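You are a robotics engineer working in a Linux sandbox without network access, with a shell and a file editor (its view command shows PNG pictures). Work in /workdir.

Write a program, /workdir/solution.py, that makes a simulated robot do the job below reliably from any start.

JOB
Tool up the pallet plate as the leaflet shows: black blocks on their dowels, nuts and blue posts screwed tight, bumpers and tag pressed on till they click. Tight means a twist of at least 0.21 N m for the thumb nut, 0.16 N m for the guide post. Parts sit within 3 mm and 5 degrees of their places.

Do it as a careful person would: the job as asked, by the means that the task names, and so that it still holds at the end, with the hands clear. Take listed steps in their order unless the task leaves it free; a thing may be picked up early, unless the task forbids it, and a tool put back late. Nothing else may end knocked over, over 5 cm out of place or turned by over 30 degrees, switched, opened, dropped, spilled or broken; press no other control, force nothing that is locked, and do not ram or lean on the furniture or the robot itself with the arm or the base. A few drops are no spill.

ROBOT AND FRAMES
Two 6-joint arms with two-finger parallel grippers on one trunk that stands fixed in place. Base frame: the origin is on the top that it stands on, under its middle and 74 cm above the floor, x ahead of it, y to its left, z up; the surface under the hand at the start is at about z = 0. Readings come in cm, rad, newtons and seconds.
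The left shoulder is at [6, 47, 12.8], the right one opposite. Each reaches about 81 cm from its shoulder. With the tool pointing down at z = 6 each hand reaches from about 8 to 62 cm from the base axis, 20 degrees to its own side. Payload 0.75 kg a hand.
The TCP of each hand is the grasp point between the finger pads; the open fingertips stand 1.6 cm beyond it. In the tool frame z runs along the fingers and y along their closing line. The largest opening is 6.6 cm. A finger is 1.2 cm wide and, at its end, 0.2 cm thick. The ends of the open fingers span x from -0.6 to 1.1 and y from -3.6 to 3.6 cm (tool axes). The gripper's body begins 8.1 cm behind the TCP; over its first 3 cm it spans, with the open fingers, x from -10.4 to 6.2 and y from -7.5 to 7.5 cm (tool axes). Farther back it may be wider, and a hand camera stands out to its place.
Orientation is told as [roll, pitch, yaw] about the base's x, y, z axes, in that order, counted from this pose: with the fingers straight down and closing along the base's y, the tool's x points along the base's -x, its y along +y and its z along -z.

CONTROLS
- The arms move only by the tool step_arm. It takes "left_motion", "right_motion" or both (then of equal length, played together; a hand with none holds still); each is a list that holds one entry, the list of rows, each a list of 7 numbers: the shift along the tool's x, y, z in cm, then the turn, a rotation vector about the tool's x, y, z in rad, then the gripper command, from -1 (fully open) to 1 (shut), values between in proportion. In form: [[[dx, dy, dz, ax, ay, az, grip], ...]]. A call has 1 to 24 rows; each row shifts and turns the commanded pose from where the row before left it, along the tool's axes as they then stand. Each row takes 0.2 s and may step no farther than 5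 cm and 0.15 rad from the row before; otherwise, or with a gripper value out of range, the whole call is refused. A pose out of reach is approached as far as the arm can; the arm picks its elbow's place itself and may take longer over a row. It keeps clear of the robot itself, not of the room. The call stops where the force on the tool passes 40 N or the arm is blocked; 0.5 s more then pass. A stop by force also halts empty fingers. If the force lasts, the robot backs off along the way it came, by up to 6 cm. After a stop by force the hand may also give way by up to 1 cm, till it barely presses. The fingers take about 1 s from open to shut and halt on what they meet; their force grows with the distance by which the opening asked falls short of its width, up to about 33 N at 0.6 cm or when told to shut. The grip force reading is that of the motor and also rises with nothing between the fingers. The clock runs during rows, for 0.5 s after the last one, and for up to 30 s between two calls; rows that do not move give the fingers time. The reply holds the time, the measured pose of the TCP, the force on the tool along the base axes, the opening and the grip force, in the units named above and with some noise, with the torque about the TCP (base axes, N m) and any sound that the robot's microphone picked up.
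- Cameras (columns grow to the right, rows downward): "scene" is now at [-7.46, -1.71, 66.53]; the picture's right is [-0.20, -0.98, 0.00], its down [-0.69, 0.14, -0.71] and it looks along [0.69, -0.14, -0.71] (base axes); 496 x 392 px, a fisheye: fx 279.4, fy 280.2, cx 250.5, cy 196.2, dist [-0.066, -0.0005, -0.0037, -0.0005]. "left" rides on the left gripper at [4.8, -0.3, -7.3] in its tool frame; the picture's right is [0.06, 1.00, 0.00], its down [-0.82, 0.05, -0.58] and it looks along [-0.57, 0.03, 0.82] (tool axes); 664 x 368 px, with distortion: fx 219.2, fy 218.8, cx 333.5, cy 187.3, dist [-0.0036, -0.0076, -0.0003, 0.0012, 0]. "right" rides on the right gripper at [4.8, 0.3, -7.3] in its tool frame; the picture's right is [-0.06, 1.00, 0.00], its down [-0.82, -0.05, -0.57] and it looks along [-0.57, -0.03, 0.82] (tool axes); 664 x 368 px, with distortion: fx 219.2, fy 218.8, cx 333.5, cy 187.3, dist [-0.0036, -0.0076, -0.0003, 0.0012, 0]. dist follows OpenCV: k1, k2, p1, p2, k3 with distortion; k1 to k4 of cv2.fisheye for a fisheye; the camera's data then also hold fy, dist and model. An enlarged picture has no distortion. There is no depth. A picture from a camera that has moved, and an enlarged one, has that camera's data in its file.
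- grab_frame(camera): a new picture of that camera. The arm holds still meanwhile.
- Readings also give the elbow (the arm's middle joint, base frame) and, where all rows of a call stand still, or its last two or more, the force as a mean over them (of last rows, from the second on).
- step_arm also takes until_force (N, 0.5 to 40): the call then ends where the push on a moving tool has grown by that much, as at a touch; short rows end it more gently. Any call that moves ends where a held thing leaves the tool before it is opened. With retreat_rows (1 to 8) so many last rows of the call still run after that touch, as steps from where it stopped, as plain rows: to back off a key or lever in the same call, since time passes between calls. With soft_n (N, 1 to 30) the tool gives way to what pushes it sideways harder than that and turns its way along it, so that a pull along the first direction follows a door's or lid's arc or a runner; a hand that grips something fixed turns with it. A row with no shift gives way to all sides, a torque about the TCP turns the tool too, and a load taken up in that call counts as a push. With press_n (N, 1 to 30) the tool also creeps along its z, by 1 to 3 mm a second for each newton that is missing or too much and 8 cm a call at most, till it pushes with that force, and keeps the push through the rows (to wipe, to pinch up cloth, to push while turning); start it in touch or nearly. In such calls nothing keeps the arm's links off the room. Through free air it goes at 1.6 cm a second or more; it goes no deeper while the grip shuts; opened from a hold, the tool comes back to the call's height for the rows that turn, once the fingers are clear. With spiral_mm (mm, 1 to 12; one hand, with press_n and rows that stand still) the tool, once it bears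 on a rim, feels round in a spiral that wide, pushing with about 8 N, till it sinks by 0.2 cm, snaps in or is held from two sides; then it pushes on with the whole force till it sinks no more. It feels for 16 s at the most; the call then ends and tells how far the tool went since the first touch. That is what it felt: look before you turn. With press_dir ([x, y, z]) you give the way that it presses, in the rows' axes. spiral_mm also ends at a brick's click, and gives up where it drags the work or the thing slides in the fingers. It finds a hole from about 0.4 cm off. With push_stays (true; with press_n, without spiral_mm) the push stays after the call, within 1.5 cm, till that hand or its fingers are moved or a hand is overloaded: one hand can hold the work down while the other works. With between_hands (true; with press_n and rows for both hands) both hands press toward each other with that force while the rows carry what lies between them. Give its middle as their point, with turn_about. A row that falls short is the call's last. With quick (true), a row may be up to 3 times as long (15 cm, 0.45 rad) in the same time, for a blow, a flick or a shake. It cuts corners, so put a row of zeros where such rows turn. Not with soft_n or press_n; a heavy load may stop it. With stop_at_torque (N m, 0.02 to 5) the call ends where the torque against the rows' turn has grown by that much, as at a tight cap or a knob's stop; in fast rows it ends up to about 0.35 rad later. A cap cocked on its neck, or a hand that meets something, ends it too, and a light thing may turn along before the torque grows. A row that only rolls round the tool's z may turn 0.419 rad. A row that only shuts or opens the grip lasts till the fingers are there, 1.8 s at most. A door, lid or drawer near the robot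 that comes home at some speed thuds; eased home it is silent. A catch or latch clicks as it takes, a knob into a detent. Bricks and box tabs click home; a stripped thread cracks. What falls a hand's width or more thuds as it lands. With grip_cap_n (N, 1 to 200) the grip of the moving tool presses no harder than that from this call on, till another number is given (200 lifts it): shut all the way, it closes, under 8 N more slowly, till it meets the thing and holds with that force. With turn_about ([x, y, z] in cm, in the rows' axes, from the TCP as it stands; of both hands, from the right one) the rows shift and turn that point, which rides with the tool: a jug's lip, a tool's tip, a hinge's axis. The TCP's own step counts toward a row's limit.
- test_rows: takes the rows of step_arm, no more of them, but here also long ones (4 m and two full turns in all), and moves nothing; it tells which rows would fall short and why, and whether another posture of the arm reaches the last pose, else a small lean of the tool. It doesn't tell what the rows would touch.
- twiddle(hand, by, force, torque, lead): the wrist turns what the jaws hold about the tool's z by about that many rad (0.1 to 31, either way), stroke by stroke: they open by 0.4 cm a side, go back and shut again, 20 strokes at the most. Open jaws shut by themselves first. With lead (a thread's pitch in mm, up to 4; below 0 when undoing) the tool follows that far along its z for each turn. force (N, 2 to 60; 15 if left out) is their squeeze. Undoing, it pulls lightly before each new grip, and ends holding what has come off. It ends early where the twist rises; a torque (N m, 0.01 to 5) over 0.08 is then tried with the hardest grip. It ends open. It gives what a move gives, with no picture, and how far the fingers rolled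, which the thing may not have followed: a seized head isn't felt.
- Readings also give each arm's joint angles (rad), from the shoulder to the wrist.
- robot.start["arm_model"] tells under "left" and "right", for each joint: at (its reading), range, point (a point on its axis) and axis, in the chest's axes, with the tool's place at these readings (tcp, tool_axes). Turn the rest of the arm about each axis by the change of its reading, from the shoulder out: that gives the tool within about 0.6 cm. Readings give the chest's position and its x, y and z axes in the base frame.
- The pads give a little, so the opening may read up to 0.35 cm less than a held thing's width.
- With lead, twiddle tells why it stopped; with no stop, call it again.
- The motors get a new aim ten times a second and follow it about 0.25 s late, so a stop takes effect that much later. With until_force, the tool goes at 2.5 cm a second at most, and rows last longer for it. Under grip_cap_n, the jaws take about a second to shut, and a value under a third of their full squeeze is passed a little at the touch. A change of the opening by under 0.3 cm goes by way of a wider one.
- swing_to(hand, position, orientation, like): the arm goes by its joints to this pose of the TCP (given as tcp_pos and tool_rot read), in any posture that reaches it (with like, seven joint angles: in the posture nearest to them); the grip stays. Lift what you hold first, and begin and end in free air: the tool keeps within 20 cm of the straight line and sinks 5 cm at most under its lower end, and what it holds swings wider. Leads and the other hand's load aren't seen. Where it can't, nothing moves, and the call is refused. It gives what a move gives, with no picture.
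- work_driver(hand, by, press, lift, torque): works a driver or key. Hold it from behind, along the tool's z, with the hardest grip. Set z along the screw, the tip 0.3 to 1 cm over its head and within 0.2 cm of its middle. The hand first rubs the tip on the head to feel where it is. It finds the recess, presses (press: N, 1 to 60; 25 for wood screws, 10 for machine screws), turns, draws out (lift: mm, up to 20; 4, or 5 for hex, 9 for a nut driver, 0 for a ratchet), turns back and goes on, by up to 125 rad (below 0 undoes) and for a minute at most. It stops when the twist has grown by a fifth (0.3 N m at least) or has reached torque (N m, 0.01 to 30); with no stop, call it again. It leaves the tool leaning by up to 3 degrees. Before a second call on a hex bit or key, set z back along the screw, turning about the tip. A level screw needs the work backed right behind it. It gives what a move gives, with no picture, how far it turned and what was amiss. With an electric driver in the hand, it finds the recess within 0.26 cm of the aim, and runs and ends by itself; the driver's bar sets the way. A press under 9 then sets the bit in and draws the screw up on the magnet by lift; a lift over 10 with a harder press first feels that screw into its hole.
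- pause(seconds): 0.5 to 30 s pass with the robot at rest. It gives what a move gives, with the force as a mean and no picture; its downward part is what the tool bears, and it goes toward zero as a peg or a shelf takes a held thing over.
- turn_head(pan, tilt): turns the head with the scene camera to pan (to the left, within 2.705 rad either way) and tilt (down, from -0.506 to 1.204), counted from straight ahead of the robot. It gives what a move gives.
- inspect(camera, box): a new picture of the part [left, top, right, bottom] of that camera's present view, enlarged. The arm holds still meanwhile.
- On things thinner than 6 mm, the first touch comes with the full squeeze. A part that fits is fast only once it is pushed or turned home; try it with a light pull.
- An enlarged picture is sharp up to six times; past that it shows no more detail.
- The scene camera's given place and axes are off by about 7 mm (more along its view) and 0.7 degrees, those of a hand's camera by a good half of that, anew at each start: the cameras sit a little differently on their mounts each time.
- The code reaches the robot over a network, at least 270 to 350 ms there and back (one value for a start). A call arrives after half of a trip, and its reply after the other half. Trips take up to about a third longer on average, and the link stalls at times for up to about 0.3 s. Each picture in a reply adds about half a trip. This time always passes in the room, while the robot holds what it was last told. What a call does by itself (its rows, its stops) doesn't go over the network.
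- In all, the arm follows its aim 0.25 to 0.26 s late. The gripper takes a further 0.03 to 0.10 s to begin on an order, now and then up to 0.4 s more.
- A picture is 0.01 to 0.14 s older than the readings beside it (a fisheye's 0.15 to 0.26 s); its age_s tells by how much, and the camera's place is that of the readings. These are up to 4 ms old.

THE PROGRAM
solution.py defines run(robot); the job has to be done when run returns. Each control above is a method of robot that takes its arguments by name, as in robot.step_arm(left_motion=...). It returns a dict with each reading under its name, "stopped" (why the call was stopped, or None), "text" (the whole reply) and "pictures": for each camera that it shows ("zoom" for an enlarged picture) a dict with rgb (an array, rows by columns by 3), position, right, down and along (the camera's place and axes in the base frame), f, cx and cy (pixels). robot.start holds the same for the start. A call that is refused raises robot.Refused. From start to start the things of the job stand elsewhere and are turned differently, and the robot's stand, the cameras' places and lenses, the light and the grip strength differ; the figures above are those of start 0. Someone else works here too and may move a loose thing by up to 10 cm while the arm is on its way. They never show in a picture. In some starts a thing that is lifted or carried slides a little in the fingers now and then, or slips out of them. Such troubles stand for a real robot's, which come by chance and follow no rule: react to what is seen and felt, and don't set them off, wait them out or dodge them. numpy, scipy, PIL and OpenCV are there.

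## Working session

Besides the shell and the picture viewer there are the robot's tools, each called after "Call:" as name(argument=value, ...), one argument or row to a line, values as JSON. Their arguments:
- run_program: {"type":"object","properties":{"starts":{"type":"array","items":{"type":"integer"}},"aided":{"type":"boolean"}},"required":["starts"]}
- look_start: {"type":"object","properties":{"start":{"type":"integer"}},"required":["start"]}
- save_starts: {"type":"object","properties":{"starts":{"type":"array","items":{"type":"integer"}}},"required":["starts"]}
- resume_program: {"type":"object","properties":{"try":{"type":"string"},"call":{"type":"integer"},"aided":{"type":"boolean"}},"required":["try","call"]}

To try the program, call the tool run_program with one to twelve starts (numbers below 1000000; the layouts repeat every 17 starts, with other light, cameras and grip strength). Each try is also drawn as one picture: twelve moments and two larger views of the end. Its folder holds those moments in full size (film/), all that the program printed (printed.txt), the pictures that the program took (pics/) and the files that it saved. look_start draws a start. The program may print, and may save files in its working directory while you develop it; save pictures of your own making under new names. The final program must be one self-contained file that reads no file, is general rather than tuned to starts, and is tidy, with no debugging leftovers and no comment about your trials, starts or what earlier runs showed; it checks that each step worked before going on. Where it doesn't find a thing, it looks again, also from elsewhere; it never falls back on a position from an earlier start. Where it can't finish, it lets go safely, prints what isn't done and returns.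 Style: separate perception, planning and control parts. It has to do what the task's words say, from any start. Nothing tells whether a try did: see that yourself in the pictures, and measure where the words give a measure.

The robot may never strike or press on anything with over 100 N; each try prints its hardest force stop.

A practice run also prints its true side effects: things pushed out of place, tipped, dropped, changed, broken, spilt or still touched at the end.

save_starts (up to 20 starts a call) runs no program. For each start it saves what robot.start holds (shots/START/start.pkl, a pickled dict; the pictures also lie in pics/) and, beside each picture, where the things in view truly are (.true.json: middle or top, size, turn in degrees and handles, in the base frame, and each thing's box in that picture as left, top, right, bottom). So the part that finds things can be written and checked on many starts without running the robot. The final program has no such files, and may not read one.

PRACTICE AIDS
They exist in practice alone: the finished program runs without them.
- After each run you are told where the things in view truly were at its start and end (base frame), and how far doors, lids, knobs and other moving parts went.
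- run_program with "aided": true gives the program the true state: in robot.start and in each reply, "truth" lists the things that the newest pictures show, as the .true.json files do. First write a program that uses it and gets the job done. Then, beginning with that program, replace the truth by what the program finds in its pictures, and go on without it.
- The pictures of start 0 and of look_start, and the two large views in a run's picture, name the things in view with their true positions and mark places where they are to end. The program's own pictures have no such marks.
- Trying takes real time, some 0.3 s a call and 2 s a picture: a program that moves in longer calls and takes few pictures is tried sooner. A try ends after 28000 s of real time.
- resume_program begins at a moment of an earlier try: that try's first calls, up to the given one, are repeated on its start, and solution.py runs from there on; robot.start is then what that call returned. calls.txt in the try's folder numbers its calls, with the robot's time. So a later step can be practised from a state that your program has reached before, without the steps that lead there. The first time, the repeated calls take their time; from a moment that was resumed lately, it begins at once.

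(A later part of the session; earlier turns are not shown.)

```bash
cd /workdir; cat dev/src/50_kin.py dev/src/52_calib.py dev/src/55_plan.py
```

```text
# ======================================================================================
# Planning: the arm's kinematics
# ======================================================================================

class Chain:
    """The six joints of one arm, from the model that the robot tells."""

    JOINTS = [0, 1, 3, 4, 5, 6]
    STRAIGHTEST = 0.5

    def __init__(self, model, chest):
        self.at = np.array(model["at"])[self.JOINTS]
        self.range = np.array(model["range"])[self.JOINTS]
        self.points = apply(chest, model["point"])[self.JOINTS]
        self.axes = unit(np.array(model["axis"])[self.JOINTS] @ chest[:3, :3].T)
        tool = pose_of(model["tcp"], Rotation.from_matrix(np.transpose(model["tool_axes"])).as_rotvec())
        self.tool = chest @ tool
        self.shoulder = self.points[1]
        self.handedness = np.where([1, 0, 0, 1, 0, 1], np.sign(self.axes[0, 2]), 1)

    def frames(self, joints):
        """The tool's pose, and each joint's point and axis."""
        motion = np.eye(4)
        points, axes = np.empty((6, 3)), np.empty((6, 3))
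        for k, angle in enumerate(joints - self.at):
            points[k], axes[k] = apply(motion, self.points[k]), motion[:3, :3] @ self.axes[k]
            turn = pose_of(turn=self.axes[k] * angle)
            turn[:3, 3] = self.points[k] - turn[:3, :3] @ self.points[k]
            motion = motion @ turn
        return motion @ self.tool, points, axes

    def forward(self, joints):
        return self.frames(joints)[0]

    def jacobian(self, joints):
        tool, points, axes = self.frames(joints)
        return np.c_[cross(axes, tool[:3, 3] - points), axes].T

    def solve(self, pose, joints):
        """The joint angles near `joints` that reach the pose, or None."""
        weights = np.array([1, 1, 1, 20, 20, 20])
        for _ in range(25):
            tool, points, axes = self.frames(joints)
            error = np.append(pose[:3, 3] - tool[:3, 3], twist_of(pose @ inverse(tool))[3:]) * weights
            if np.abs(error).max() < 2e-3:
                return joints
            rates = np.hstack([cross(axes, tool[:3, 3] - points), axes]) * weights
            step = np.linalg.solve(rates @ rates.T + 0.05 * np.eye(6), rates @ error)
            joints = joints + step / max(1, np.abs(step).max() / 0.5)
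        return None

    def leverage(self, joints):
        """Gravity's pull on shoulder and elbow, 1 at a middling reach."""
        points = self.frames(joints)[1]
        elbow, wrist = (np.linalg.norm(points[k, :2] - points[1, :2]) for k in (2, 4))
        return np.array([(wrist + 0.6 * elbow) / 54, (wrist - elbow) / 30])


class Calibration:
    """Where an arm's tool and camera truly are, given its joint readings.

    The unknowns are six joint offsets, the camera's seat on its mount, the shift of the arm's foot
    against the frame that the plate anchors, and the flex of shoulder and elbow under gravity."""

    SPREAD = np.r_[0.015, 0.008, 0.008, 0.045, 0.025, 0.045, [0.35] * 3, [0.006] * 3,
                   1.5, 1.5, 0.15, 0.002, 0.002, 0.012, 0.012, 0.012]

    def __init__(self, chain, mount):
        self.chain = chain
        self.told_mount = mount
        self.values = np.zeros(len(self.SPREAD))
        self.sightings = []
        self.seat = None

    @property
    def mount(self):
        return self.told_mount @ from_twist(self.values[6:12])

    @property
    def foot(self):
        return from_twist(self.values[12:18])

    def offsets(self, joints):
        return self.values[:6] + np.r_[0, self.values[18:] * (self.chain.leverage(joints) - 1), 0, 0, 0]

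    def tool(self, joints):
        return self.foot @ self.chain.forward(joints + self.offsets(joints))

    def joints(self, tool, near):
        """The readings at which the tool truly has this pose, or None."""
        true = self.chain.solve(inverse(self.foot) @ tool, near + self.values[:6])
        return None if true is None else true - self.offsets(true)

    def add_sighting(self, joints, camera, information):
        """The camera was seen to have this pose at these readings."""
        floor = np.diag([0.03] * 3 + [0.0015] * 3) ** 2
        covariance = 0.5 * np.linalg.inv(information + 1e-2 * np.eye(6)) + floor
        self.sightings.append((joints, camera, np.linalg.inv(np.linalg.cholesky(covariance))))

    def misfits(self, values):
        """Takes on these values; returns how far they and the sightings are off, in standard deviations."""
        self.values = values
        rows = [weight @ twist_of(inverse(self.tool(joints) @ self.mount) @ camera)
                for joints, camera, weight in self.sightings]
        seat = [] if self.seat is None else (self.mount[:3, 3] - self.seat) / 0.05
        return np.concatenate([*rows, seat, values / self.SPREAD])


def refit(*calibrations):
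    """Fits the unknowns of one arm, or of both, whose feet are then shifted alike."""
    def misfits(values):
        shares = values.reshape(len(calibrations), -1)
        unlike = (shares[0] - shares[-1])[12:18] / np.repeat([0.15, 0.003], 3)
        return np.concatenate([*map(Calibration.misfits, calibrations, shares), unlike])

    values = np.concatenate([calibration.values for calibration in calibrations])
    scale = np.tile(Calibration.SPREAD, len(calibrations))
    misfits(least_squares(misfits, values, x_scale=scale, loss="soft_l1", f_scale=2, ftol=1e-4).x)


# ======================================================================================
# Planning: grips and ways that keep clear of everything
# ======================================================================================

# Boxes in the tool's frame, as (x, y, z) from and to. A finger's y counts from its pad.
FINGER_BOXES = np.array([[(-0.4, 0, 0.6), (1.1, 0.6, 1.6)], [(-0.7, 0, -0.5), (1.3, 1.05, 0.6)],
                         [(-1.2, 0, -2.0), (1.7, 1.7, -0.5)], [(-1.7, 0, -3.5), (2.1, 2.4, -2.0)],
                         [(-2.5, 0, -8.1), (2.9, 2.7, -3.5)]])
BODY_BOXES = np.array([[(-3.6, -7.5, -14), (3.6, 7.5, -8.1)], [(-10.4, -3.2, -16), (0, 3.2, -8.1)],
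                       [(3, -1.5, -14), (6.3, 1.5, -7.2)], [(3.3, -1.5, -7.2), (5.7, 1.5, -5.9)],
                       [(-4.5, -4.5, -28), (4.5, 4.5, -8.1)]])
BODY_BOUND = np.array([[(-10.4, -7.5, -16), (6.3, 7.5, -8.1)]])


def grip_for(opening):
    return float(np.clip(1 - 2 * opening / OPEN, -1, 1))


def gripper_boxes(opening):
    left = FINGER_BOXES + (0, opening / 2, 0)
    return np.concatenate([left, np.sort(left * (1, -1, 1), axis=1), BODY_BOXES])


def corners_of(boxes):
    return np.vstack([boxes[:, pick, range(3)] for pick in itertools.product((0, 1), repeat=3)])


def gap(points, pose, boxes):
    """How near the points come to boxes that have this pose; below zero where they enter one."""
    local = apply(inverse(pose), points)
    local = local[np.all((local > boxes[:, 0].min(axis=0) - 4) & (local < boxes[:, 1].max(axis=0) + 4), axis=1)]
    outside = np.maximum(boxes[:, 0] - local[:, None], local[:, None] - boxes[:, 1])
    distances = np.linalg.norm(np.maximum(outside, 0), axis=2) + np.minimum(outside.max(axis=2), 0)
    return distances.min(initial=4.0)


def grip_of(handling, hold, yaw, lean=0.0, along=0.0):
    """The tool's pose in the frame of a part that it holds: turned, leaning about its closing line,
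    and moved along the part's side."""
    about_pads = pose_of((along - handling.aside, 0, 0.8)) @ pose_of(turn=(0, lean, 0)) @ pose_of((0, 0, -0.8))
    return upright(0, 0, hold + 0.25 * abs(lean), yaw) @ TOOL_DOWN @ about_pads


def unlikeness(tool, other):
    return np.linalg.norm(twist_of(inverse(tool) @ other) * (0.3, 0.3, 0.3, 1, 1, 1))


def breadth(shape, grip):
    """A part's width between the fingers."""
    return np.ptp(shape.hull @ grip[:3, 1])


def opening_for(shape, grip):
    """The opening of the fingers as they come down round a part."""
    return min(breadth(shape, grip) + 2.0, OPEN)


def leaning(tool, pivot, out, lean):
    """The tool's pose, tipped about a point so that its fingers point more along a level direction."""
    return pose_of(pivot, (out[1] * lean, -out[0] * lean, 0)) @ shifted(tool, -pivot)


def turns(period, count=24):
    """The turns about its axis that leave a part as good as it was."""
    return np.arange(0, 2 * np.pi - 1e-6, period or 2 * np.pi / count)


def outlook(tool, points):
    """About what share of these points the hand's camera sees past the fingers, the near ones counting most."""
    x, y, _ = apply(inverse(tool), points).T
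    weights = 1 / (1 + (x * x + y * y) / 100)
    return weights @ ((x < 6.5) & (x > 0.5 - 0.35 * np.abs(y)) & (np.abs(y) < 16)) / weights.sum()


class Planner:
    """Plans for one arm among the things of the world, but for the part that it handles."""

    MARGIN = 2.0
    TIGHTEST, AMPLE = -0.2, 0.9
    ELBOW_ROOM = 8.0

    def __init__(self, calibration, world, part=None):
        self.calibration, self.chain, self.world, self.part = calibration, calibration.chain, world, part
        things = [thing for thing in world.parts + world.fixtures if thing is not part]
        self.walls = cloud_of(thing for thing in things if thing.kind in WALLS)
        self.obstacles = cloud_of(thing for thing in things if thing.kind not in WALLS)
        self.everything = np.vstack([self.walls, self.obstacles])

    def outward(self, place):
        return unit(place[:2] - self.chain.shoulder[:2])

    def posture(self, tool):
        """The joint angles, elbow up, off the fence and well inside their ranges, that reach a pose; or None."""
        chain = self.chain
        x, y = self.outward(tool[:3, 3])
        bearing = np.arctan2(y, x)
        roll = wrap(yaw_of(tool @ TOOL_DOWN) - bearing)
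        joints = self.calibration.joints(tool, np.array([bearing, 0.3, 1.5, 0, 1.3, -roll]) * chain.handedness)
        if joints is None or np.any(joints < chain.range[:, 0] + 0.1) or np.any(joints > chain.range[:, 1] - 0.1):
            return None
        elbow = apply(inverse(self.world.fixture("fence").pose) @ self.calibration.foot, chain.frames(joints)[1][2])
        return joints if joints[2] > chain.STRAIGHTEST and elbow[1] < -self.ELBOW_ROOM else None

    def within_reach(self, tool):
        """The pose, with the hand leaning as far as it takes to reach it; or None."""
        place = tool[:3, 3]
        way = np.sign(np.linalg.norm(place[:2] - self.chain.shoulder[:2]) - 35)
        for lean in np.arange(0, 0.8, 0.04):
            pose = leaning(tool, place, self.outward(place), way * lean)
            if self.posture(pose) is not None:
                return pose
        return None

    def foot_gap(self, tool, opening):
        """How far the fingers keep from the space about the arm's foot that the robot keeps them out of."""
        corners = corners_of(gripper_boxes(opening)[:2 * len(FINGER_BOXES)])
        corners = apply(inverse(self.calibration.foot) @ tool, corners)
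        return np.maximum(np.linalg.norm(corners[:, :2] - self.chain.shoulder[:2], axis=1) - 10.9, corners[:, 2] - 8).min()

    def room(self, tool, opening, rise=0.0):
        """The gripper's least clearance at a pose and on its way up from there; a little more
        where the whole outline of its body is clear too."""
        near = self.everything[np.linalg.norm(self.everything[:, :2] - tool[:2, 3], axis=1) < 24]
        boxes = gripper_boxes(opening)
        least = min(apply(tool, corners_of(BODY_BOXES))[:, 2].min() + 0.4, 2.0)
        for height in np.arange(0, rise + 0.1, 2.0):
            least = min(least, gap(near, raised(tool, height), boxes))
            if least < -0.5:
                break
        return least + 0.15 * np.clip(gap(near, tool, BODY_BOUND), -2, 1) * (least > 0.5)

    def free_height(self, tool, opening, load=None):
        """How far a tool has to be raised to pass safely with its load, a shape and its pose."""
        near = self.obstacles[np.linalg.norm(self.obstacles[:, :2] - tool[:2, 3], axis=1) < 26]
        boxes = gripper_boxes(opening)
        for height in range(30):
            pose = raised(tool, height)
            clear = (apply(pose, (0, 0, 1.6))[2] > 1.5 and gap(near, pose, boxes) > self.MARGIN
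                     and self.foot_gap(pose, opening) > 1)
            if clear and load is not None:
                shape, grasp = load
                bounds = np.array([[shape.hull.min(axis=0), shape.hull.max(axis=0)]])
                clear = (gap(near, pose @ grasp, bounds) > self.MARGIN - 0.5
                         and apply(pose @ grasp, shape.hull)[:, 2].min() > 1.5)
            if clear:
                break
        return height

    def lifted_way(self, postures, opening, load):
        """Tool poses from posture to posture, lifted over what lies between."""
        poses = []
        for start, goal in zip(postures, postures[1:]):
            first, last = (self.calibration.tool(joints)[:3, 3] for joints in (start, goal))
            count = int(max(np.linalg.norm((last - first)[:2]) / 1.8, np.abs(goal - start).max() / 0.12)) + 2
            for joints, level in zip(np.linspace(start, goal, count), np.linspace(first[2], last[2], count)):
                pose = self.calibration.tool(joints)
                poses.append(raised(pose, level - pose[2, 3]))
        levels = np.array([pose[2, 3] + self.free_height(pose, opening, load) for pose in poses])
        apart = np.abs(np.arange(len(poses)) - np.arange(len(poses))[:, None])
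        levels = np.max(levels - 1.2 * np.maximum(apart - 1, 0), axis=1)
        poses = [raised(pose, level - pose[2, 3]) for pose, level in zip(poses, levels)]
        return [pose if (near := self.within_reach(pose)) is None else near for pose in poses]

    def way(self, start, goal, opening, load=None):
        """The way between two postures. Where the direct one grazes a wall or has to climb high,
        the wrist rolls first, or last, or out in the open."""
        ends, boxes = [self.calibration.tool(joints) for joints in (start, goal)], gripper_boxes(opening)
        wanted = min(self.MARGIN, *(gap(self.walls, end, boxes) for end in ends)) - 0.3
        out_in_the_open = self.posture(self.facing(upright(24, self.chain.shoulder[1] / 2, 14)))
        routes = []
        for stops in ([], [(goal, start)], [(start, goal)], [(out_in_the_open, start), (out_in_the_open, goal)]):
            postures = [start, *(np.append(arm[:5], wrist[5]) for arm, wrist in stops), goal]
            poses = self.lifted_way(postures, opening, load)
            lack = max(wanted - min(gap(self.walls, pose, boxes) for pose in poses), 0)
            climb = max(max(pose[2, 3] for pose in poses) - max(20, *(end[2, 3] for end in ends)), 0)
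            routes.append((-30 * lack - climb - 0.1 * len(poses), poses))
            if lack + climb < 1e-3:
                break
        return best_of(routes)[1] + ends[1:]

    def lookout(self, place, yaw, height):
        """A pose, turned about as wanted, from which the hand's camera looks down on a place."""
        options = []
        choices = itertools.product(wrap(turns(0, 12)), np.linspace(-0.75, 0.75, 11), (0, -5, 5))
        for cost, turn, lean, side in sorted((abs(t) + 3 * abs(l) + 0.3 * abs(s), t, l, s) for t, l, s in choices):
            if options and -cost < best_of(options)[0]:
                break
            tool = tool_at(*place[:2], height, yaw + turn) @ pose_of((2.5, side, 0))
            tool = leaning(tool, place, self.outward(place), lean)
            climb = self.free_height(tool, OPEN)
            tool = raised(tool, climb)
            room = min(gap(self.walls, tool, gripper_boxes(OPEN)), self.MARGIN)
            if climb < 12 and room > 0 and self.posture(tool) is not None:
                options.append((2 * (room - self.MARGIN) - cost - 0.15 * climb, tool))
        if not options:
            raise Setback("there is no place to look from")
        return best_of(options)[1]

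    def grips(self, pose, awkward=False):
        """The ways to take the part where it has this pose, each with its worth. An awkward grip
        may lean, be off the middle or span the part's length."""
        part, shape, handling, options = self.part, self.part.shape, self.part.handling, []
        yaws, leans, shares = turns(min(handling.period, np.pi)), [0], [0]
        if awkward:
            yaws, leans = turns(min(handling.period, np.pi / 2)), np.linspace(-0.75, 0.75, 11)
            shares = [0, -1, 1] if handling.period else [0]
        for (rank, hold), yaw, lean, share in itertools.product(enumerate(handling.holds), yaws, leans, shares):
            along = share * min(np.max(shape.hull @ (np.cos(yaw), np.sin(yaw), 0)) / 2, 2.5)
            grip = grip_of(handling, hold, yaw, lean, along)
            tool, opening = pose @ grip, opening_for(shape, grip)
            foot_gap = self.foot_gap(tool, opening)
            barred = any(unlikeness(tool, other) < 0.13 for other in part.barred_grips)
            if barred or foot_gap < -1 or breadth(shape, grip) > OPEN - 1.2:
                continue
            room = min(self.room(tool, opening, 6), 0.6 * foot_gap + 0.45)
            posture = self.posture(tool) if room > self.TIGHTEST else None
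            if posture is None or self.posture(raised(tool, 3.5)) is None:
                continue
            failures = sum(unlikeness(tool, other) < 0.9 for other in part.failed_grips)
            stretch = max(1.3 - posture[2], 0)
            strain = 0.1 * abs(posture[5]) + 0.3 * rank + 1.2 * abs(lean) + 0.4 * abs(share) + 1.5 * stretch
            options.append((room + min(room - 0.4, 0) - strain - failures, grip))
        return ranked(options)

    def any_grips(self, pose):
        """The grips for just moving the part, each with its worth, the best first."""
        if self.within_reach(self.facing(pose)) is None:
            return []
        options = self.grips(pose)
        return options if options and options[0][0] > self.AMPLE else self.grips(pose, awkward=True)

    def seating(self, grip, seat, period, screwed=False):
        """The best of the part's poses that a seat allows when it is so held, with its worth; or None."""
        handling, options = self.part.handling, []
        sights = apply(self.world.plate, [piece.middle for piece in PLATE.solids + PLATE.marks])
        for turn in turns(period):
            pose = seat @ upright(0, 0, 0, turn)
            tool = pose @ grip
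            posture = self.posture(raised(tool, handling.entry + 2.3))
            room = self.room(tool, breadth(self.part.shape, grip) + 1, 6) if posture is not None or screwed else 0
            if screwed and room < 0.2:
                return None
            if posture is not None and room > self.TIGHTEST:
                roll = posture[5] * self.chain.handedness[5]
                strain = 0.1 * abs(roll) + 0.5 * max(roll - 0.5, 0) * screwed
                options.append((room - strain + 1.5 * outlook(tool, sights), pose))
        return best_of(options)

    def mounting(self, grip, seat):
        handling = self.part.handling
        return self.seating(grip, seat, handling.period, handling.fastening == "screw")

    def direct_grips(self, pose, seat):
        """The grips on the part at this pose with which it can be mounted too, each with its worth, the best first."""
        if self.posture(self.facing(seat)) is None or self.within_reach(self.facing(pose)) is None:
            return []
        handling, mountings, options = self.part.handling, {}, []
        for awkward in (False,) if handling.fastening == "screw" else (False, True):
            options = []
            for worth, grip in self.grips(pose, awkward):
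                key = tuple(np.round(grip[:3].ravel() if handling.period else grip[2], 1))
                if key not in mountings:
                    mountings[key] = self.mounting(grip, seat)
                if mountings[key]:
                    options.append((worth, mountings[key][0], grip))
            if any(worth > self.AMPLE for worth, _, _ in options):
                break
        easiest = max((ease for _, ease, _ in options), default=0)
        return ranked((worth + 0.6 * (ease - easiest), grip) for worth, ease, grip in options)

    def stands(self, seat, grasp, opening, sights):
        """Poses beside a seat, the best first, from which the camera sees these points past the held part."""
        shape, mount = self.part.shape, self.calibration.mount[:3, 3]
        over = raised(seat, self.part.handling.entry + 2.2) @ inverse(grasp)
        level_axes, options = upright(0, 0, 0, yaw_of(over @ TOOL_DOWN))[:3, :3], []
        for step in itertools.product((-2, 0, 2, 3.5, 5), (0, -4, 4, -6, 6), [0]):
            stand = shifted(over, level_axes @ step)
            climb = self.free_height(stand, opening, (shape, grasp))
            if (stand := self.within_reach(raised(stand, climb))) is not None:
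                x, _, z = (apply(inverse(stand), sights) - mount).T
                screens = self.world.others(self.part, 99) + [(shape, stand @ grasp)]
                shown = (x > -0.38 * z) & (x < 0.02 * z) & ~hidden(apply(stand, mount), sights + (0, 0, 0.5), screens, 0.3)
                options.append((10 * shown.mean() - 0.3 * np.linalg.norm(step) - 0.5 * climb, stand))
        return [stand for _, stand in ranked(options)] or [over]

    def facing(self, pose):
        """A tool just over a pose, with its wrist in the middle of its range."""
        x, y = self.outward(pose[:3, 3])
        return tool_at(*pose[:2, 3], pose[2, 3] + 3, np.arctan2(y, x))

    def free_spots(self, near):
        """Poses on the bench or the plate where the part may be set down: roomy ones near a place first."""
        shape, spots = self.part.shape, []
        ample = 5 + 0.6 * shape.height
        for spot in self.world.spots(2, near):
            points = self.everything[np.linalg.norm(self.everything[:, :2] - spot[:2], axis=1) < shape.radius + ample]
            for yaw in turns(0, 12)[:6] if self.part.handling.period else [0]:
                outline = apply(inverse(self.world.plate) @ upright(*spot[:2], 0, yaw), shape.hull)[:, :2]
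                pose = upright(*spot[:2], PLATE_TOP * np.all(np.abs(outline) < (9.5, 18.5)), yaw)
                above = apply(inverse(pose), points[points[:, 2] > pose[2, 3] + 0.3])
                clearance = shape.distance(above * (1, 1, 0) + shape.middle).min(initial=ample)
                if clearance > 2.2:
                    spots.append((3 * clearance - np.linalg.norm(spot[:2] - near), pose))
        return [pose for _, pose in ranked(spots)]


def paced(poses, pace):
    """Poses along a way, one to a row: at most `pace` cm apart, and gentler at both ends."""
    steps = [twist_of(inverse(first) @ second) for first, second in zip(poses, poses[1:])]
    marks = np.cumsum([0] + [max(np.linalg.norm(step[:3]) / pace, np.linalg.norm(step[3:]) / 0.125, 1e-6)
                             for step in steps])
    rows = int(marks[-1] + 0.9) + 2
    speeds = np.minimum(np.minimum(np.arange(rows) + 1, rows - np.arange(rows)) / 3, 1)
    reached = np.interp(np.cumsum(speeds) / speeds.sum() * marks[-1], marks, np.arange(len(marks)))
    legs = np.minimum(reached.astype(int), len(steps) - 1)
    return [poses[leg] @ from_twist(steps[leg] * (where - leg)) for leg, where in zip(legs, reached)]


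class Search:
    """Where a peg or hole may lie, counted from where it was seen, after the places tried in vain."""

    STEP = 0.025
    GRID = np.moveaxis(np.mgrid[-18:19, -18:19], 0, -1) * STEP
    CATCH = 0.095

    def __init__(self):
        squares = np.sum(self.GRID ** 2, axis=2)
        self.odds = np.exp(-0.5 * squares / 0.06 ** 2) + 0.05 * np.exp(-0.5 * squares / 0.15 ** 2)

    def missed(self, place):
        self.odds *= 1 - 0.85 * np.exp(-(np.linalg.norm(self.GRID - place, axis=2) / self.CATCH) ** 4)

    def best(self):
        return self.GRID.reshape(-1, 2)[cv2.GaussianBlur(self.odds, (0, 0), 0.06 / self.STEP).argmax()]
```

```bash
cd /workdir; cat dev/src/70_arm.py dev/src/75_calibrate.py
```

```text
# ======================================================================================
# Control: one arm
# ======================================================================================

def read_tool(reply, hand):
    turn = Rotation.from_euler("xyz", reply[hand + "_tool_rot"]).as_rotvec()
    return pose_of(reply[hand + "_tcp_pos"], turn) @ TOOL_DOWN


def zoom_box(pixels, size, least):
    """The part of a picture that holds these pixels and is at least so wide."""
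    low, high = pixels.min(axis=0), pixels.max(axis=0)
    half = np.minimum(np.maximum((high - low) / 2, least / 2 * size / size[0]), size / 2)
    middle = np.clip((low + high) / 2, half, size - half)
    return [int(round(value)) for value in (*(middle - half), *(middle + half))]


class Arm:
    """Moves a tool to true poses. A joint sags and sticks short of its aim, so each aim is set
    beyond the goal by the joint's friction band and against its sag. What error is left is
    trimmed out from the readings. The `add_` methods gather rows, and `run` plays them."""

    BAND = np.array([4.5, 10.0, 8.0, 1.5, 1.5, 5.0]) * 1e-3
    SAG = np.array([0.017, 0.009])

    def __init__(self, robot, hand):
        self.robot, self.hand = robot, hand
        start = robot.start
        chest = pose_of(start["chest position"])
        chest[:3, :3] = Rotation.from_matrix(np.transpose(start["chest axes"])).as_matrix()
        self.chain = Chain(start["arm_model"][hand], chest)
        self.side = np.sign(self.chain.shoulder[1])
        self.lens = View(start["pictures"][hand])
        self.calibration = Calibration(self.chain, inverse(read_tool(start, hand)) @ self.lens.read)
        self.grip = -1.0
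        self.rows = []
        self.clicked = False
        self.reply = self.joints = None
        self.aim = self.goal = self.heading = self.trim = None
        self.note(start)
        self.lose_aim()

    @property
    def tool(self):
        return self.calibration.tool(self.joints)

    @property
    def wanted(self):
        return self.calibration.tool(self.goal)

    @property
    def opening(self):
        return self.reply[self.hand + "_width"]

    @property
    def push(self):
        """The force with which the tool bears down, with the joints' friction."""
        return self.reply[self.hand + "_contact_force"][2]

    @property
    def twist(self):
        """The torque with which the wrist turns clockwise, seen from above, with its own friction."""
        return self.reply[self.hand + "_ft_torque"][2]

    @property
    def roll(self):
        """The wrist's turn about the tool's z from the middle of its range."""
        return self.goal[5] * self.chain.handedness[5]

    def note(self, reply):
        self.reply = reply
        for sound in re.findall(r"snap|click|pop", " ".join(re.findall(r"heard:.*", reply["text"]))):
            self.clicked = sound != "pop"
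        told = np.array(reply[self.hand + "_joint angles"])[Chain.JOINTS]
        solved = self.chain.solve(read_tool(reply, self.hand), told)
        self.joints = told if solved is None else solved
        return reply

    def command(self, goal):
        sag = np.r_[0, self.SAG * self.chain.leverage(goal), 0, 0, 0]
        return self.chain.forward(goal - sag + self.BAND * self.heading + self.trim)

    def lose_aim(self):
        """A call that is stopped leaves an aim that holds the tool about where it is."""
        self.goal, self.heading, self.trim = self.joints, np.zeros(6), np.zeros(6)
        self.aim = self.command(self.joints)

    def swing(self, goal):
        """Goes through free air by the joints, which also tells the aim anew."""
        self.heading, self.trim = np.clip((goal - self.joints) / 0.01, -1, 1), np.zeros(6)
        aim = self.command(goal)
        turn = Rotation.from_matrix((aim @ TOOL_DOWN)[:3, :3]).as_euler("xyz")
        try:
            self.note(self.robot.swing_to(hand=self.hand, position=aim[:3, 3].tolist(), orientation=turn.tolist(),
                                          like=np.insert(goal, 2, 0).tolist()))
        except self.robot.Refused:
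            self.add_aim(aim)
            self.run()
        self.aim, self.goal = aim, goal
        self.expect_free_air()

    def expect_free_air(self):
        if self.reply["stopped"]:
            self.lose_aim()
            raise Setback("the arm was " + self.reply["stopped"])

    def joints_for(self, pose):
        joints = self.calibration.joints(pose, self.goal)
        if joints is None:
            raise Setback("a pose is out of reach")
        return joints

    def could_pass(self, postures, opening):
        """Whether the robot, which keeps clear of itself, would let the arm pass through these postures."""
        aims = [self.aim, *map(self.command, [*np.linspace(self.goal, postures[0], 8)[1:-1], *postures])]
        rows = [[*twist_of(inverse(first) @ second).tolist(), grip_for(opening)] for first, second in zip(aims, aims[1:])]
        text = self.robot.test_rows(**{self.hand + "_motion": [rows]})["text"]
        short = re.findall(r"\d+", " ".join(re.findall(r"fall short: row ([\d, ]+)", text)))
        return all(int(row) <= len(rows) - len(postures) for row in short)

    def add_step(self, step):
        self.rows.append([*map(float, step), self.grip])
        self.aim = self.aim @ from_twist(step)

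    def add_aim(self, aim):
        start = self.aim
        step = twist_of(inverse(start) @ aim)
        pieces = int(max(np.linalg.norm(step[:3]) / 4.9, np.linalg.norm(step[3:]) / 0.148)) + 1
        for k in range(1, pieces + 1):
            self.add_step(twist_of(inverse(self.aim) @ start @ from_twist(step * k / pieces)))

    def add_path(self, path, lead_on=True):
        """One row for each of these true poses. With `lead_on` the aims make up for the friction."""
        goals = [self.goal]
        for pose in path:
            goals.append(self.calibration.joints(pose, goals[-1]))
            if goals[-1] is None:
                raise Setback("a pose is out of reach")
        for goal in goals[1:]:
            self.heading = np.clip(self.heading + (goal - self.goal) / 1.5e-3, -1, 1) * lead_on
            self.goal = goal
            self.add_aim(self.command(goal))

    def add_ease(self):
        """Takes the push off whatever the tool bears on."""
        self.goal, self.heading, self.trim = self.joints, np.zeros(6), np.zeros(6)
        self.add_aim(self.command(self.goal))

    def add_rest(self, rows):
        for _ in range(rows):
            self.add_step(np.zeros(6))

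    def add_roll(self, angle, pace=0.41):
        rows = int(abs(angle) / pace) + 1
        for _ in range(rows):
            self.add_step(np.r_[0, 0, 0, 0, 0, angle / rows])
        self.goal = self.goal + np.r_[0, 0, 0, 0, 0, angle] * self.chain.handedness

    def add_opening(self, opening):
        self.grip = grip_for(opening)
        self.add_rest(1)

    def run(self, **options):
        """Plays the gathered rows, in as many calls as it takes, till one is stopped."""
        rows, self.rows = self.rows, []
        for first in range(0, len(rows), 24):
            reply = self.note(self.robot.step_arm(**{self.hand + "_motion": [rows[first:first + 24]]}, **options))
            if reply["stopped"] or "press_n" in options:
                self.lose_aim()
                break
        return self.reply

    def follow(self, path, **options):
        self.add_path(path)
        return self.run(**options)

    def go(self, *poses, pace=1.5):
        """Moves through free air, straight from pose to pose."""
        self.follow(paced([self.wanted, *poses], pace))
        self.expect_free_air()

    def settle(self):
        self.add_rest(1)
        self.run()

    def set_opening(self, opening):
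        self.add_opening(opening)
        return self.run()

    def wrist_turn(self, point, shift):
        """The turn of the wrist's joints, which hardly stick, that shifts a point of the tool sideways."""
        rates = self.chain.jacobian(self.joints)
        sweep = (rates[:3] + cross(rates[3:].T, self.tool[:3, :3] @ point).T)[:2, 3:5]
        return np.r_[0, 0, 0, np.linalg.solve(sweep.T @ sweep + 4 * np.eye(2), sweep.T @ shift), 0]

    def poise(self, goal):
        """Comes to a pose from above, so that every joint is ready to go on down."""
        self.swing(self.joints_for(raised(goal, 1.3)))
        self.go(goal, pace=0.8)

    def sink(self, goal, point, steered, pace=0.25):
        """Goes straight down to a pose in steps, till it is there or is held up. While a point of
        the tool is more than `steered` above its goal, the wrist keeps it on its line. Returns the
        track of that point, counted from its goal."""
        target = apply(goal, point)
        track, asked = [apply(self.tool, point) - target], [0.0]
        while track[-1][2] > 0.06:
            if track[-1][2] > steered:
                self.trim -= self.wrist_turn(point, np.clip(track[-1][:2], -0.3, 0.3))
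            step = np.clip(track[-1][2], 0.15, pace if track[-1][2] > steered else 1.4 * pace)
            self.follow([raised(self.wanted, -step)])
            self.expect_free_air()
            track.append(apply(self.tool, point) - target)
            asked.append(asked[-1] + step)
            lags = np.array(asked) + np.array(track)[:, 2]
            lag = lags[-1] - lags[-4:].min()
            if (lag > 0.3 and self.push > 4) or (lag > 0.15 and self.push > 9) or lags[-1] - lags.min() > 1.2:
                break
        print('      sink', *[(t * 10).round(1) for t in track[-5:]], 'F', self.push, 't', self.reply['t'])  # dbg
        return np.array(track)

    def press(self, force):
        """Pushes straight down with so many newtons, then eases off."""
        self.add_rest(3)
        self.run(press_n=force, press_dir=(-self.aim[2, :3]).tolist())
        self.settle()

    def look(self, box=None, points=None, least=100):
        """An enlarged picture of this part of the hand camera's view, or of these points."""
        if box is None:
            self.lens.pose = self.tool @ self.calibration.mount
            box = zoom_box(self.lens.project(points), self.lens.size, least)
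        view = View(self.robot.inspect(camera=self.hand, box=box)["pictures"]["zoom"])
        view.pose = self.tool @ self.calibration.mount
        for piece in Fingers(self.opening).pieces():
            outline = np.clip(view.project(apply(self.tool, piece)), -4000, 4000)
            cv2.fillConvexPoly(view.blind, cv2.convexHull(np.round(outline).astype(np.int32)), 1)
        view.blind = cv2.dilate(view.blind, np.ones((5, 5), np.uint8))
        return view


class Head:
    PIVOT, REACH, HEIGHT, LOWEST = np.array([-18.5, 0]), 9.5, 65, 1.2

    def __init__(self, robot):
        self.robot = robot
        self.lens = View(robot.start["pictures"]["scene"])

    def look(self, place, span):
        """An enlarged picture that takes in so many cm about a place."""
        x, y = np.array(place[:2]) - self.PIVOT
        ahead, below = np.hypot(x, y) - self.REACH, self.HEIGHT - place[2]
        down = np.arctan2(below, ahead)
        self.robot.turn_head(pan=float(np.arctan2(y, x)), tilt=float(min(down, self.LOWEST)))
        middle = self.lens.centre + (0, self.lens.focal * max(down - self.LOWEST, 0))
        half = self.lens.focal * np.arctan2(span / 2, np.hypot(ahead, below)) / 1.19
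        box = np.clip([middle - half, middle + half], 0, self.lens.size).round().astype(int)
        return View(self.robot.inspect(camera="scene", box=box.ravel().tolist())["pictures"]["zoom"])


def calibrate(arm, plate):
    """Learns where the tool and its camera truly are, from the fingers and the plate as the camera sees them."""
    calibration = arm.calibration
    stations = [(-3, 9, 17, 0), (-2, 13, 17, -1.57), (-2, 5, 11, 0.87), (-1, 4, 10, -0.87), (-9, 17, 17, -0.7),
                (-5, 6, 16, -0.3), (-4, 12, 15, -1.1), (-3, 7, 12, 0.4), (-6, 10, 14, -0.5), (-2, 9, 13, 0.2)]
    for x, y, z, yaw in stations:
        arm.swing(arm.joints_for(plate @ tool_at(x, arm.side * y, z - PLATE_TOP, arm.side * yaw)))
        arm.settle()
        if calibration.seat is None:
            view = arm.look([215, 85, 455, 215])
            view.pose, view.blind = calibration.mount, np.zeros_like(view.blind)
            seat, score = find_fingers(view, arm.opening)
            if score > 0.6:
                calibration.seat = seat
                refit(calibration)
            print("fingers", seat, round(score, 2))  # dbg
        view, known = arm.look([60, 0, 604, 300]), len(calibration.sightings)
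        spread = np.r_[[1.1] * 3, [0.05] * 3] * max(0.4 ** known, 0.2)
        fit = find_plate(view, plate, spread, view.pose, 25 if known else 60)
        print("station", fit and (round(fit.score, 2), fit.count))  # dbg
        if fit and fit.score > 0.35:
            calibration.add_sighting(arm.joints, plate @ inverse(fit.pose) @ view.pose, fit.information)
            refit(calibration)
        if len(calibration.sightings) >= 5 and calibration.seat is not None:
            return
    raise Setback(f"the {arm.hand} hand's camera does not make out the plate")
```

```bash
cd /workdir; cat dev/src/80_hand.py
```

```text
# ======================================================================================
# Control: a hand that fetches parts and fits them
# ======================================================================================

def around(part, margin):
    """Points that span a part and so many cm of its surroundings."""
    hull = apply(part.pose, part.shape.hull)
    return np.vstack([hull + (x, y, 0) for x in (-margin, margin) for y in (-margin, margin)])


class Hand:
    """An arm at work in the world. `grasp` is the pose of the held part in the tool's frame."""

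    WIDE = [60, 0, 604, 300]
    SURE = 0.35
    ROLL_END = 2.85

    def __init__(self, arm, world):
        self.arm, self.world = arm, world
        self.part = self.grasp = self.width = None
        self.home = tool_at(32, arm.side * 49, 28, 0)

    def planner(self, part=None):
        return Planner(self.arm.calibration, self.world, part or self.part)

    @property
    def held(self):
        """The pose of the part in the hand."""
        return self.arm.tool @ self.grasp

    def holding_at(self, pose):
        """The tool's pose that gives the held part this one."""
        return pose @ inverse(self.grasp)

    def offset(self, seat):
        """Where the held part's foot is, counted from its seat."""
        return self.held[:3, 3] - seat[:3, 3]

    # Moving about

    def travel(self, goal, opening=None):
        arm, planner = self.arm, self.planner()
        posture = planner.posture(goal)
        if posture is None:
            raise Setback("a pose is out of reach")
        way = planner.way(arm.goal, posture, max(arm.opening, opening or 0), self.part and (self.part.shape, self.grasp))
        if opening is not None:
            arm.grip = grip_for(opening)
        arm.trim[:] = 0
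        arm.go(*way, pace=3.0)

    def rise(self, height, pace=1.5):
        planner, start = self.planner(), self.arm.wanted
        poses = [planner.within_reach(raised(start, step)) for step in np.linspace(0, height, int(height) + 2)[1:]]
        self.arm.go(*(pose for pose in poses if pose is not None), pace=pace)

    def park(self):
        if np.linalg.norm(self.arm.tool[:3, 3] - self.home[:3, 3]) > 5:
            self.travel(self.home, OPEN)

    # Fetching

    def look_round(self, place, yaw, height):
        """Notes the parts that the hand's camera sees about a place."""
        self.travel(self.planner().lookout(place, yaw, height), OPEN)
        view = self.arm.look(self.WIDE)
        keep('round', view)  # dbg
        refresh(view, self.world)
        return view

    def measure(self, part, radius):
        """Finds a part close to where it is believed to be, or strikes it off."""
        view = self.arm.look(points=around(part, radius))
        fit = find_standing(view, part, self.world.others(part), radius)
        show('measure ' + part.kind, view, fit, part.shape, part.pose)  # dbg
        if fit.score < self.SURE:
            self.world.lose(part)
            raise Setback("it is not where it was seen")
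        part.pose = upright(*fit.pose[:3, 3], yaw_of(fit.pose))

    def locate(self, part, grip):
        """Looks at a part and its neighbours from above."""
        self.look_round(part.place, yaw_of(part.pose @ grip @ TOOL_DOWN), max(14, part.shape.height + 5))
        self.measure(part, 3.0)

    def can_take(self, part, grip):
        """Asks the robot whether the fingers would get down there, with a little to spare."""
        planner = self.planner(part)
        tool = shifted(part.pose @ grip, (*-0.15 * planner.outward(part.place), -0.3))
        postures = [joints for height in (6, 4.5, 3, 1.5, 0) if (joints := planner.posture(raised(tool, height))) is not None]
        if postures and self.arm.could_pass(postures, opening_for(part.shape, grip)):
            return True
        part.barred_grips.append(part.pose @ grip)
        return False

    def take(self, part, grip):
        arm, planned = self.arm, part.pose
        hover = raised(planned @ grip, max(part.shape.height - grip[2, 3] + 4.5, 3.5))
        hover = self.planner().within_reach(hover)
        if hover is None:
            raise Setback("it is out of reach")
        self.travel(hover, opening_for(part.shape, grip))
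        self.measure(part, 1.5)
        change = twist_of(inverse(planned) @ part.pose)
        if np.linalg.norm(change[:2]) > 1.2 or abs(change[5]) > 0.2:
            raise Setback("it has moved")
        tool = part.pose @ grip
        arm.go(raised(tool, part.shape.height - grip[2, 3] + 2.5), raised(tool, 2.05), pace=1.0)
        arm.poise(raised(tool, 0.75))
        if arm.sink(tool, np.array([0, 0, 0.8]), 0)[-1, 2] > 0.3:
            part.failed_grips.append(tool)
            raise Setback("the fingers do not get down to it")
        arm.set_opening(0)
        self.part, self.grasp, self.width = part, inverse(arm.tool) @ part.pose, breadth(part.shape, grip)
        self.grasp[1, 3] = 0
        if abs(arm.opening - self.width + 0.1) > 0.4:
            part.failed_grips.append(tool)
            self.release()
            raise Setback("the fingers have not closed on it")
        self.rise(2.5, pace=1.0)
        self.check_hold()

    def has_lost_hold(self):
        self.arm.settle()
        return self.arm.opening < self.width - 0.5

    def forget(self):
        """Returns the part that is no longer held, with the pose that it last had."""
        part, self.part.pose, self.part = self.part, self.held, None
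        return part

    def withdraw(self):
        """Goes straight up and clear of a part that has left the fingers, and takes it to stand below them."""
        part = self.forget()
        part.pose = upright(*part.place[:2], self.world.level(part.place), yaw_of(part.pose))
        self.rise(max(part.place[2] + part.shape.height + 5 - self.arm.tool[2, 3], 1))

    def check_hold(self):
        """Measures how the part sits in the fingers."""
        arm, part = self.arm, self.part
        if arm.opening < self.width - 0.5:
            raise Setback("it has left the fingers")
        view = arm.look(points=apply(self.held, part.shape.hull), least=170)
        fit = find_held(view, part.shape, self.held, arm.tool)
        show('held ' + part.kind, view, fit, part.shape, self.held)  # dbg
        if fit.score > 0.25:
            self.grasp = inverse(arm.tool) @ fit.pose
        part.pose = self.held
        print('     grasp', self.grasp[:3, 3], np.degrees(self.grasp[:2, 2]).round(1), arm.opening)  # dbg

    def release(self):
        arm, part = self.arm, self.forget()
        arm.add_rest(1)
        arm.set_opening(min(self.width + 1.2, OPEN))
        self.rise(max(part.shape.height - self.grasp[2, 3] + 4.5, 3.5))

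    def put_down(self, pose):
        """Stands the held part on the bench or the plate."""
        arm, part = self.arm, self.part
        self.travel(self.holding_at(raised(pose, 2.3)))
        self.check_hold()
        arm.poise(self.holding_at(raised(pose, 0.9)))
        arm.sink(self.holding_at(raised(pose, -0.7)), self.grasp[:3, 3], 1.0)
        if self.offset(pose)[2] > 0.35:
            arm.press(6)
        if self.offset(pose)[2] > 0.45:
            self.world.fixtures.append(Thing("snag", pose))
            raise Setback("something is in the way where it was to be set down")
        arm.add_ease()
        self.release()
        part.pose = upright(*part.place[:2], pose[2, 3], yaw_of(part.pose))

    # Mounting

    def mount(self, seat):
        arm, part, fastening = self.arm, self.part, self.part.handling.fastening
        mounting = self.planner().mounting(inverse(self.grasp), seat)
        if mounting is None:
            raise Setback("it cannot be brought to its seat as it is held")
        seen = self.insert(mounting[1])
        if fastening == "screw":
            self.screw(seen)
        if fastening == "click":
            arm.press(20)
        else:
            arm.add_ease()
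        self.release()
        if fastening == "click" and not arm.clicked:
            self.press_on(part, seen)
        if not (fastening == "click" and arm.clicked):
            self.check_seated(part, seen)
        part.pose, part.mounted = mounting[1], True

    def sight(self, seat, number):
        """Looks at the seat from beside it, with the part out of the way. Returns it as seen from there."""
        arm, part = self.arm, self.part
        targets, pose = self.world.targets(part.shape, seat)
        stands = self.planner().stands(seat, self.grasp, arm.opening, apply(pose, targets.hull))
        self.travel(stands[2 * number % len(stands)])
        self.check_hold()
        arm.settle()
        close, wide = arm.look(points=apply(pose, targets.hull), least=150), arm.look([90, 0, 574, 270])
        seat = find_seat(wide, close, self.world, seat, targets, pose, (part.shape, self.held))
        self.travel(self.holding_at(raised(seat, part.handling.entry + 2.2)))
        return seat

    def insert(self, seat):
        """Taps for the peg or the hole till the part slides down. Returns the seat as it was seen."""
        arm, handling = self.arm, self.part.handling
        search, turn = Search(), 0.0
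        turns_to_try = itertools.cycle([0.018, -0.018, 0, 0.035, -0.035, 0])
        down = min(handling.rest + 0.45, (handling.rest + handling.entry) / 2)
        for tap in range(20):
            if tap % 4 == 0:
                seen = self.sight(seat, tap // 4)
            aim = shifted(seen, (*search.best(), 0)) @ upright(0, 0, 0, turn)
            arm.clicked = False
            arm.poise(self.holding_at(raised(aim, handling.entry + 0.9)))
            track = arm.sink(self.holding_at(raised(aim, -0.3)), self.grasp[:3, 3], handling.entry + 0.3)
            self.check_hold()
            if not arm.clicked and down < self.offset(seen)[2] < handling.entry - 0.2:
                arm.press(15 if handling.fastening == "click" else 10)
                self.check_hold()
            height = self.offset(seen)[2]
            touch = search.best() + track[np.argmax(track[:, 2] < track[-1, 2] + 0.1), :2]
            print('   tap', tap, 'aim', (search.best() * 10).round(1), turn, 'touch', (touch * 10).round(1), 'at', (self.offset(seen) * 10).round(1))  # dbg
            if height < down or (arm.clicked and handling.fastening == "click"):
                return seen
            on_top = height > handling.entry - 0.25
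            if on_top:
                search.missed(touch)
            if handling.period and (tap % 3 == 2 or not on_top):
                turn = next(turns_to_try)
            arm.add_ease()
            arm.go(raised(arm.wanted, handling.entry + 1.2 - height), pace=0.8)
        raise Setback("it does not go onto its seat")

    def press_on(self, part, seat):
        """Presses a part that sits on its peg with the shut fingers till it clicks."""
        arm, tips = self.arm, np.array([0.38, 0, 1.6])
        top = tool_at(*apply(seat, (0, 0, part.shape.height)), yaw_of(arm.wanted @ TOOL_DOWN)) @ pose_of(-tips)
        arm.set_opening(0)
        for force in (22, 30):
            arm.poise(raised(top, 1.2))
            arm.sink(raised(top, -0.3), tips, 0.9)
            arm.press(force)
            arm.go(raised(top, 3.5))
            if arm.clicked:
                break
        arm.set_opening(OPEN)

    def regrip(self, seat):
        """Takes a new, upright grip on a screwed part, with the wrist turned all the way back."""
        arm, handling = self.arm, self.part.handling
        foot = upright(*seat[:2, 3], self.held[2, 3])
        hold = min(handling.holds, key=lambda hold: abs(hold - self.grasp[2, 3]))
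        arm.add_opening(self.width + 0.8)
        arm.trim[:5] -= 0.5 * (arm.joints - arm.goal)[:5]
        arm.add_path([foot @ grip_of(handling, hold, yaw_of(arm.wanted @ TOOL_DOWN))], lead_on=False)
        arm.add_roll(-self.ROLL_END - arm.roll)
        arm.add_opening(0)
        arm.run()
        self.grasp = inverse(arm.tool) @ foot
        if arm.opening < self.width - 0.5:
            raise Setback("it has left the fingers")

    def screw(self, seat):
        """Runs a part down its thread stroke by stroke, and tightens it."""
        arm, axis = self.arm, pose_of(self.held[:3, 3])
        angles = np.arange(0.13, self.ROLL_END - arm.roll, 0.13)
        arm.add_path([axis @ upright(0, 0, 0, -angle) @ inverse(axis) @ arm.wanted for angle in angles], lead_on=False)
        arm.run(stop_at_torque=0.2)
        idle = [arm.twist]
        print('   first stroke', (self.offset(seat) * 10).round(1), arm.twist, arm.reply[arm.hand + '_contact_force'])  # dbg
        for _ in range(14):
            self.regrip(seat)
            arm.add_roll(self.ROLL_END - arm.roll, 0.41 if self.offset(seat)[2] > 0.2 else 0.2)
            arm.run(stop_at_torque=0.15)
            print('   stroke', round(arm.roll, 2), (self.offset(seat) * 10).round(1), self.grasp[:3, 3], arm.twist, arm.reply[arm.hand + '_contact_force'], arm.reply['t'])  # dbg
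            if not arm.reply["stopped"] and arm.twist < np.median(idle) + 0.12:
                idle.append(arm.twist)
            elif self.tighten(seat, np.median(idle)):
                self.check_hold()
                return
        raise Setback("it does not get tight")

    def tighten(self, seat, idle):
        """Turns on slowly till the twist is well over the one asked, or the fingers slip.
        `idle` is the reading while the part turns freely."""
        arm, tight = self.arm, self.part.handling.tight
        most = 0
        for _ in range(3):
            self.regrip(seat)
            twists = [0]
            while arm.roll < self.ROLL_END - 0.15 and most < 1.4 * tight:
                arm.add_roll(0.12, 0.045)
                arm.add_rest(2)
                arm.run()
                arm.expect_free_air()
                twists.append(arm.twist - idle)
                most = max(most, twists[-1])
                if max(twists) > 0.1 and len(twists) - np.argmax(twists) > 4:
                    break
            print('   tighten', np.round(twists, 2), 'idle', idle, (self.offset(seat) * 10).round(1), arm.opening)  # dbg
            if most >= 1.4 * tight or max(twists) < 0.1:
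                break
        return most > 1.05 * tight

    def check_seated(self, part, seat):
        arm = self.arm
        for _ in range(2):
            view = arm.look(points=apply(seat, part.shape.hull), least=250)
            fit = fit_shape([view], part.shape, seat, np.r_[[0.3] * 3, [0.02] * 3],
                            others=self.world.others(part), reach=view.focal / 40)
            show('seated', view, fit, part.shape, seat)  # dbg
            if fit.score > self.SURE and np.linalg.norm(fit.pose[:3, 3] - seat[:3, 3]) < 0.4 and tilt_of(fit.pose) < 0.08:
                return
            self.travel(self.planner().lookout(seat[:3, 3], yaw_of(arm.wanted @ TOOL_DOWN) + 1, arm.wanted[2, 3] + 2))
        raise Setback("it is not seen in its place")
```

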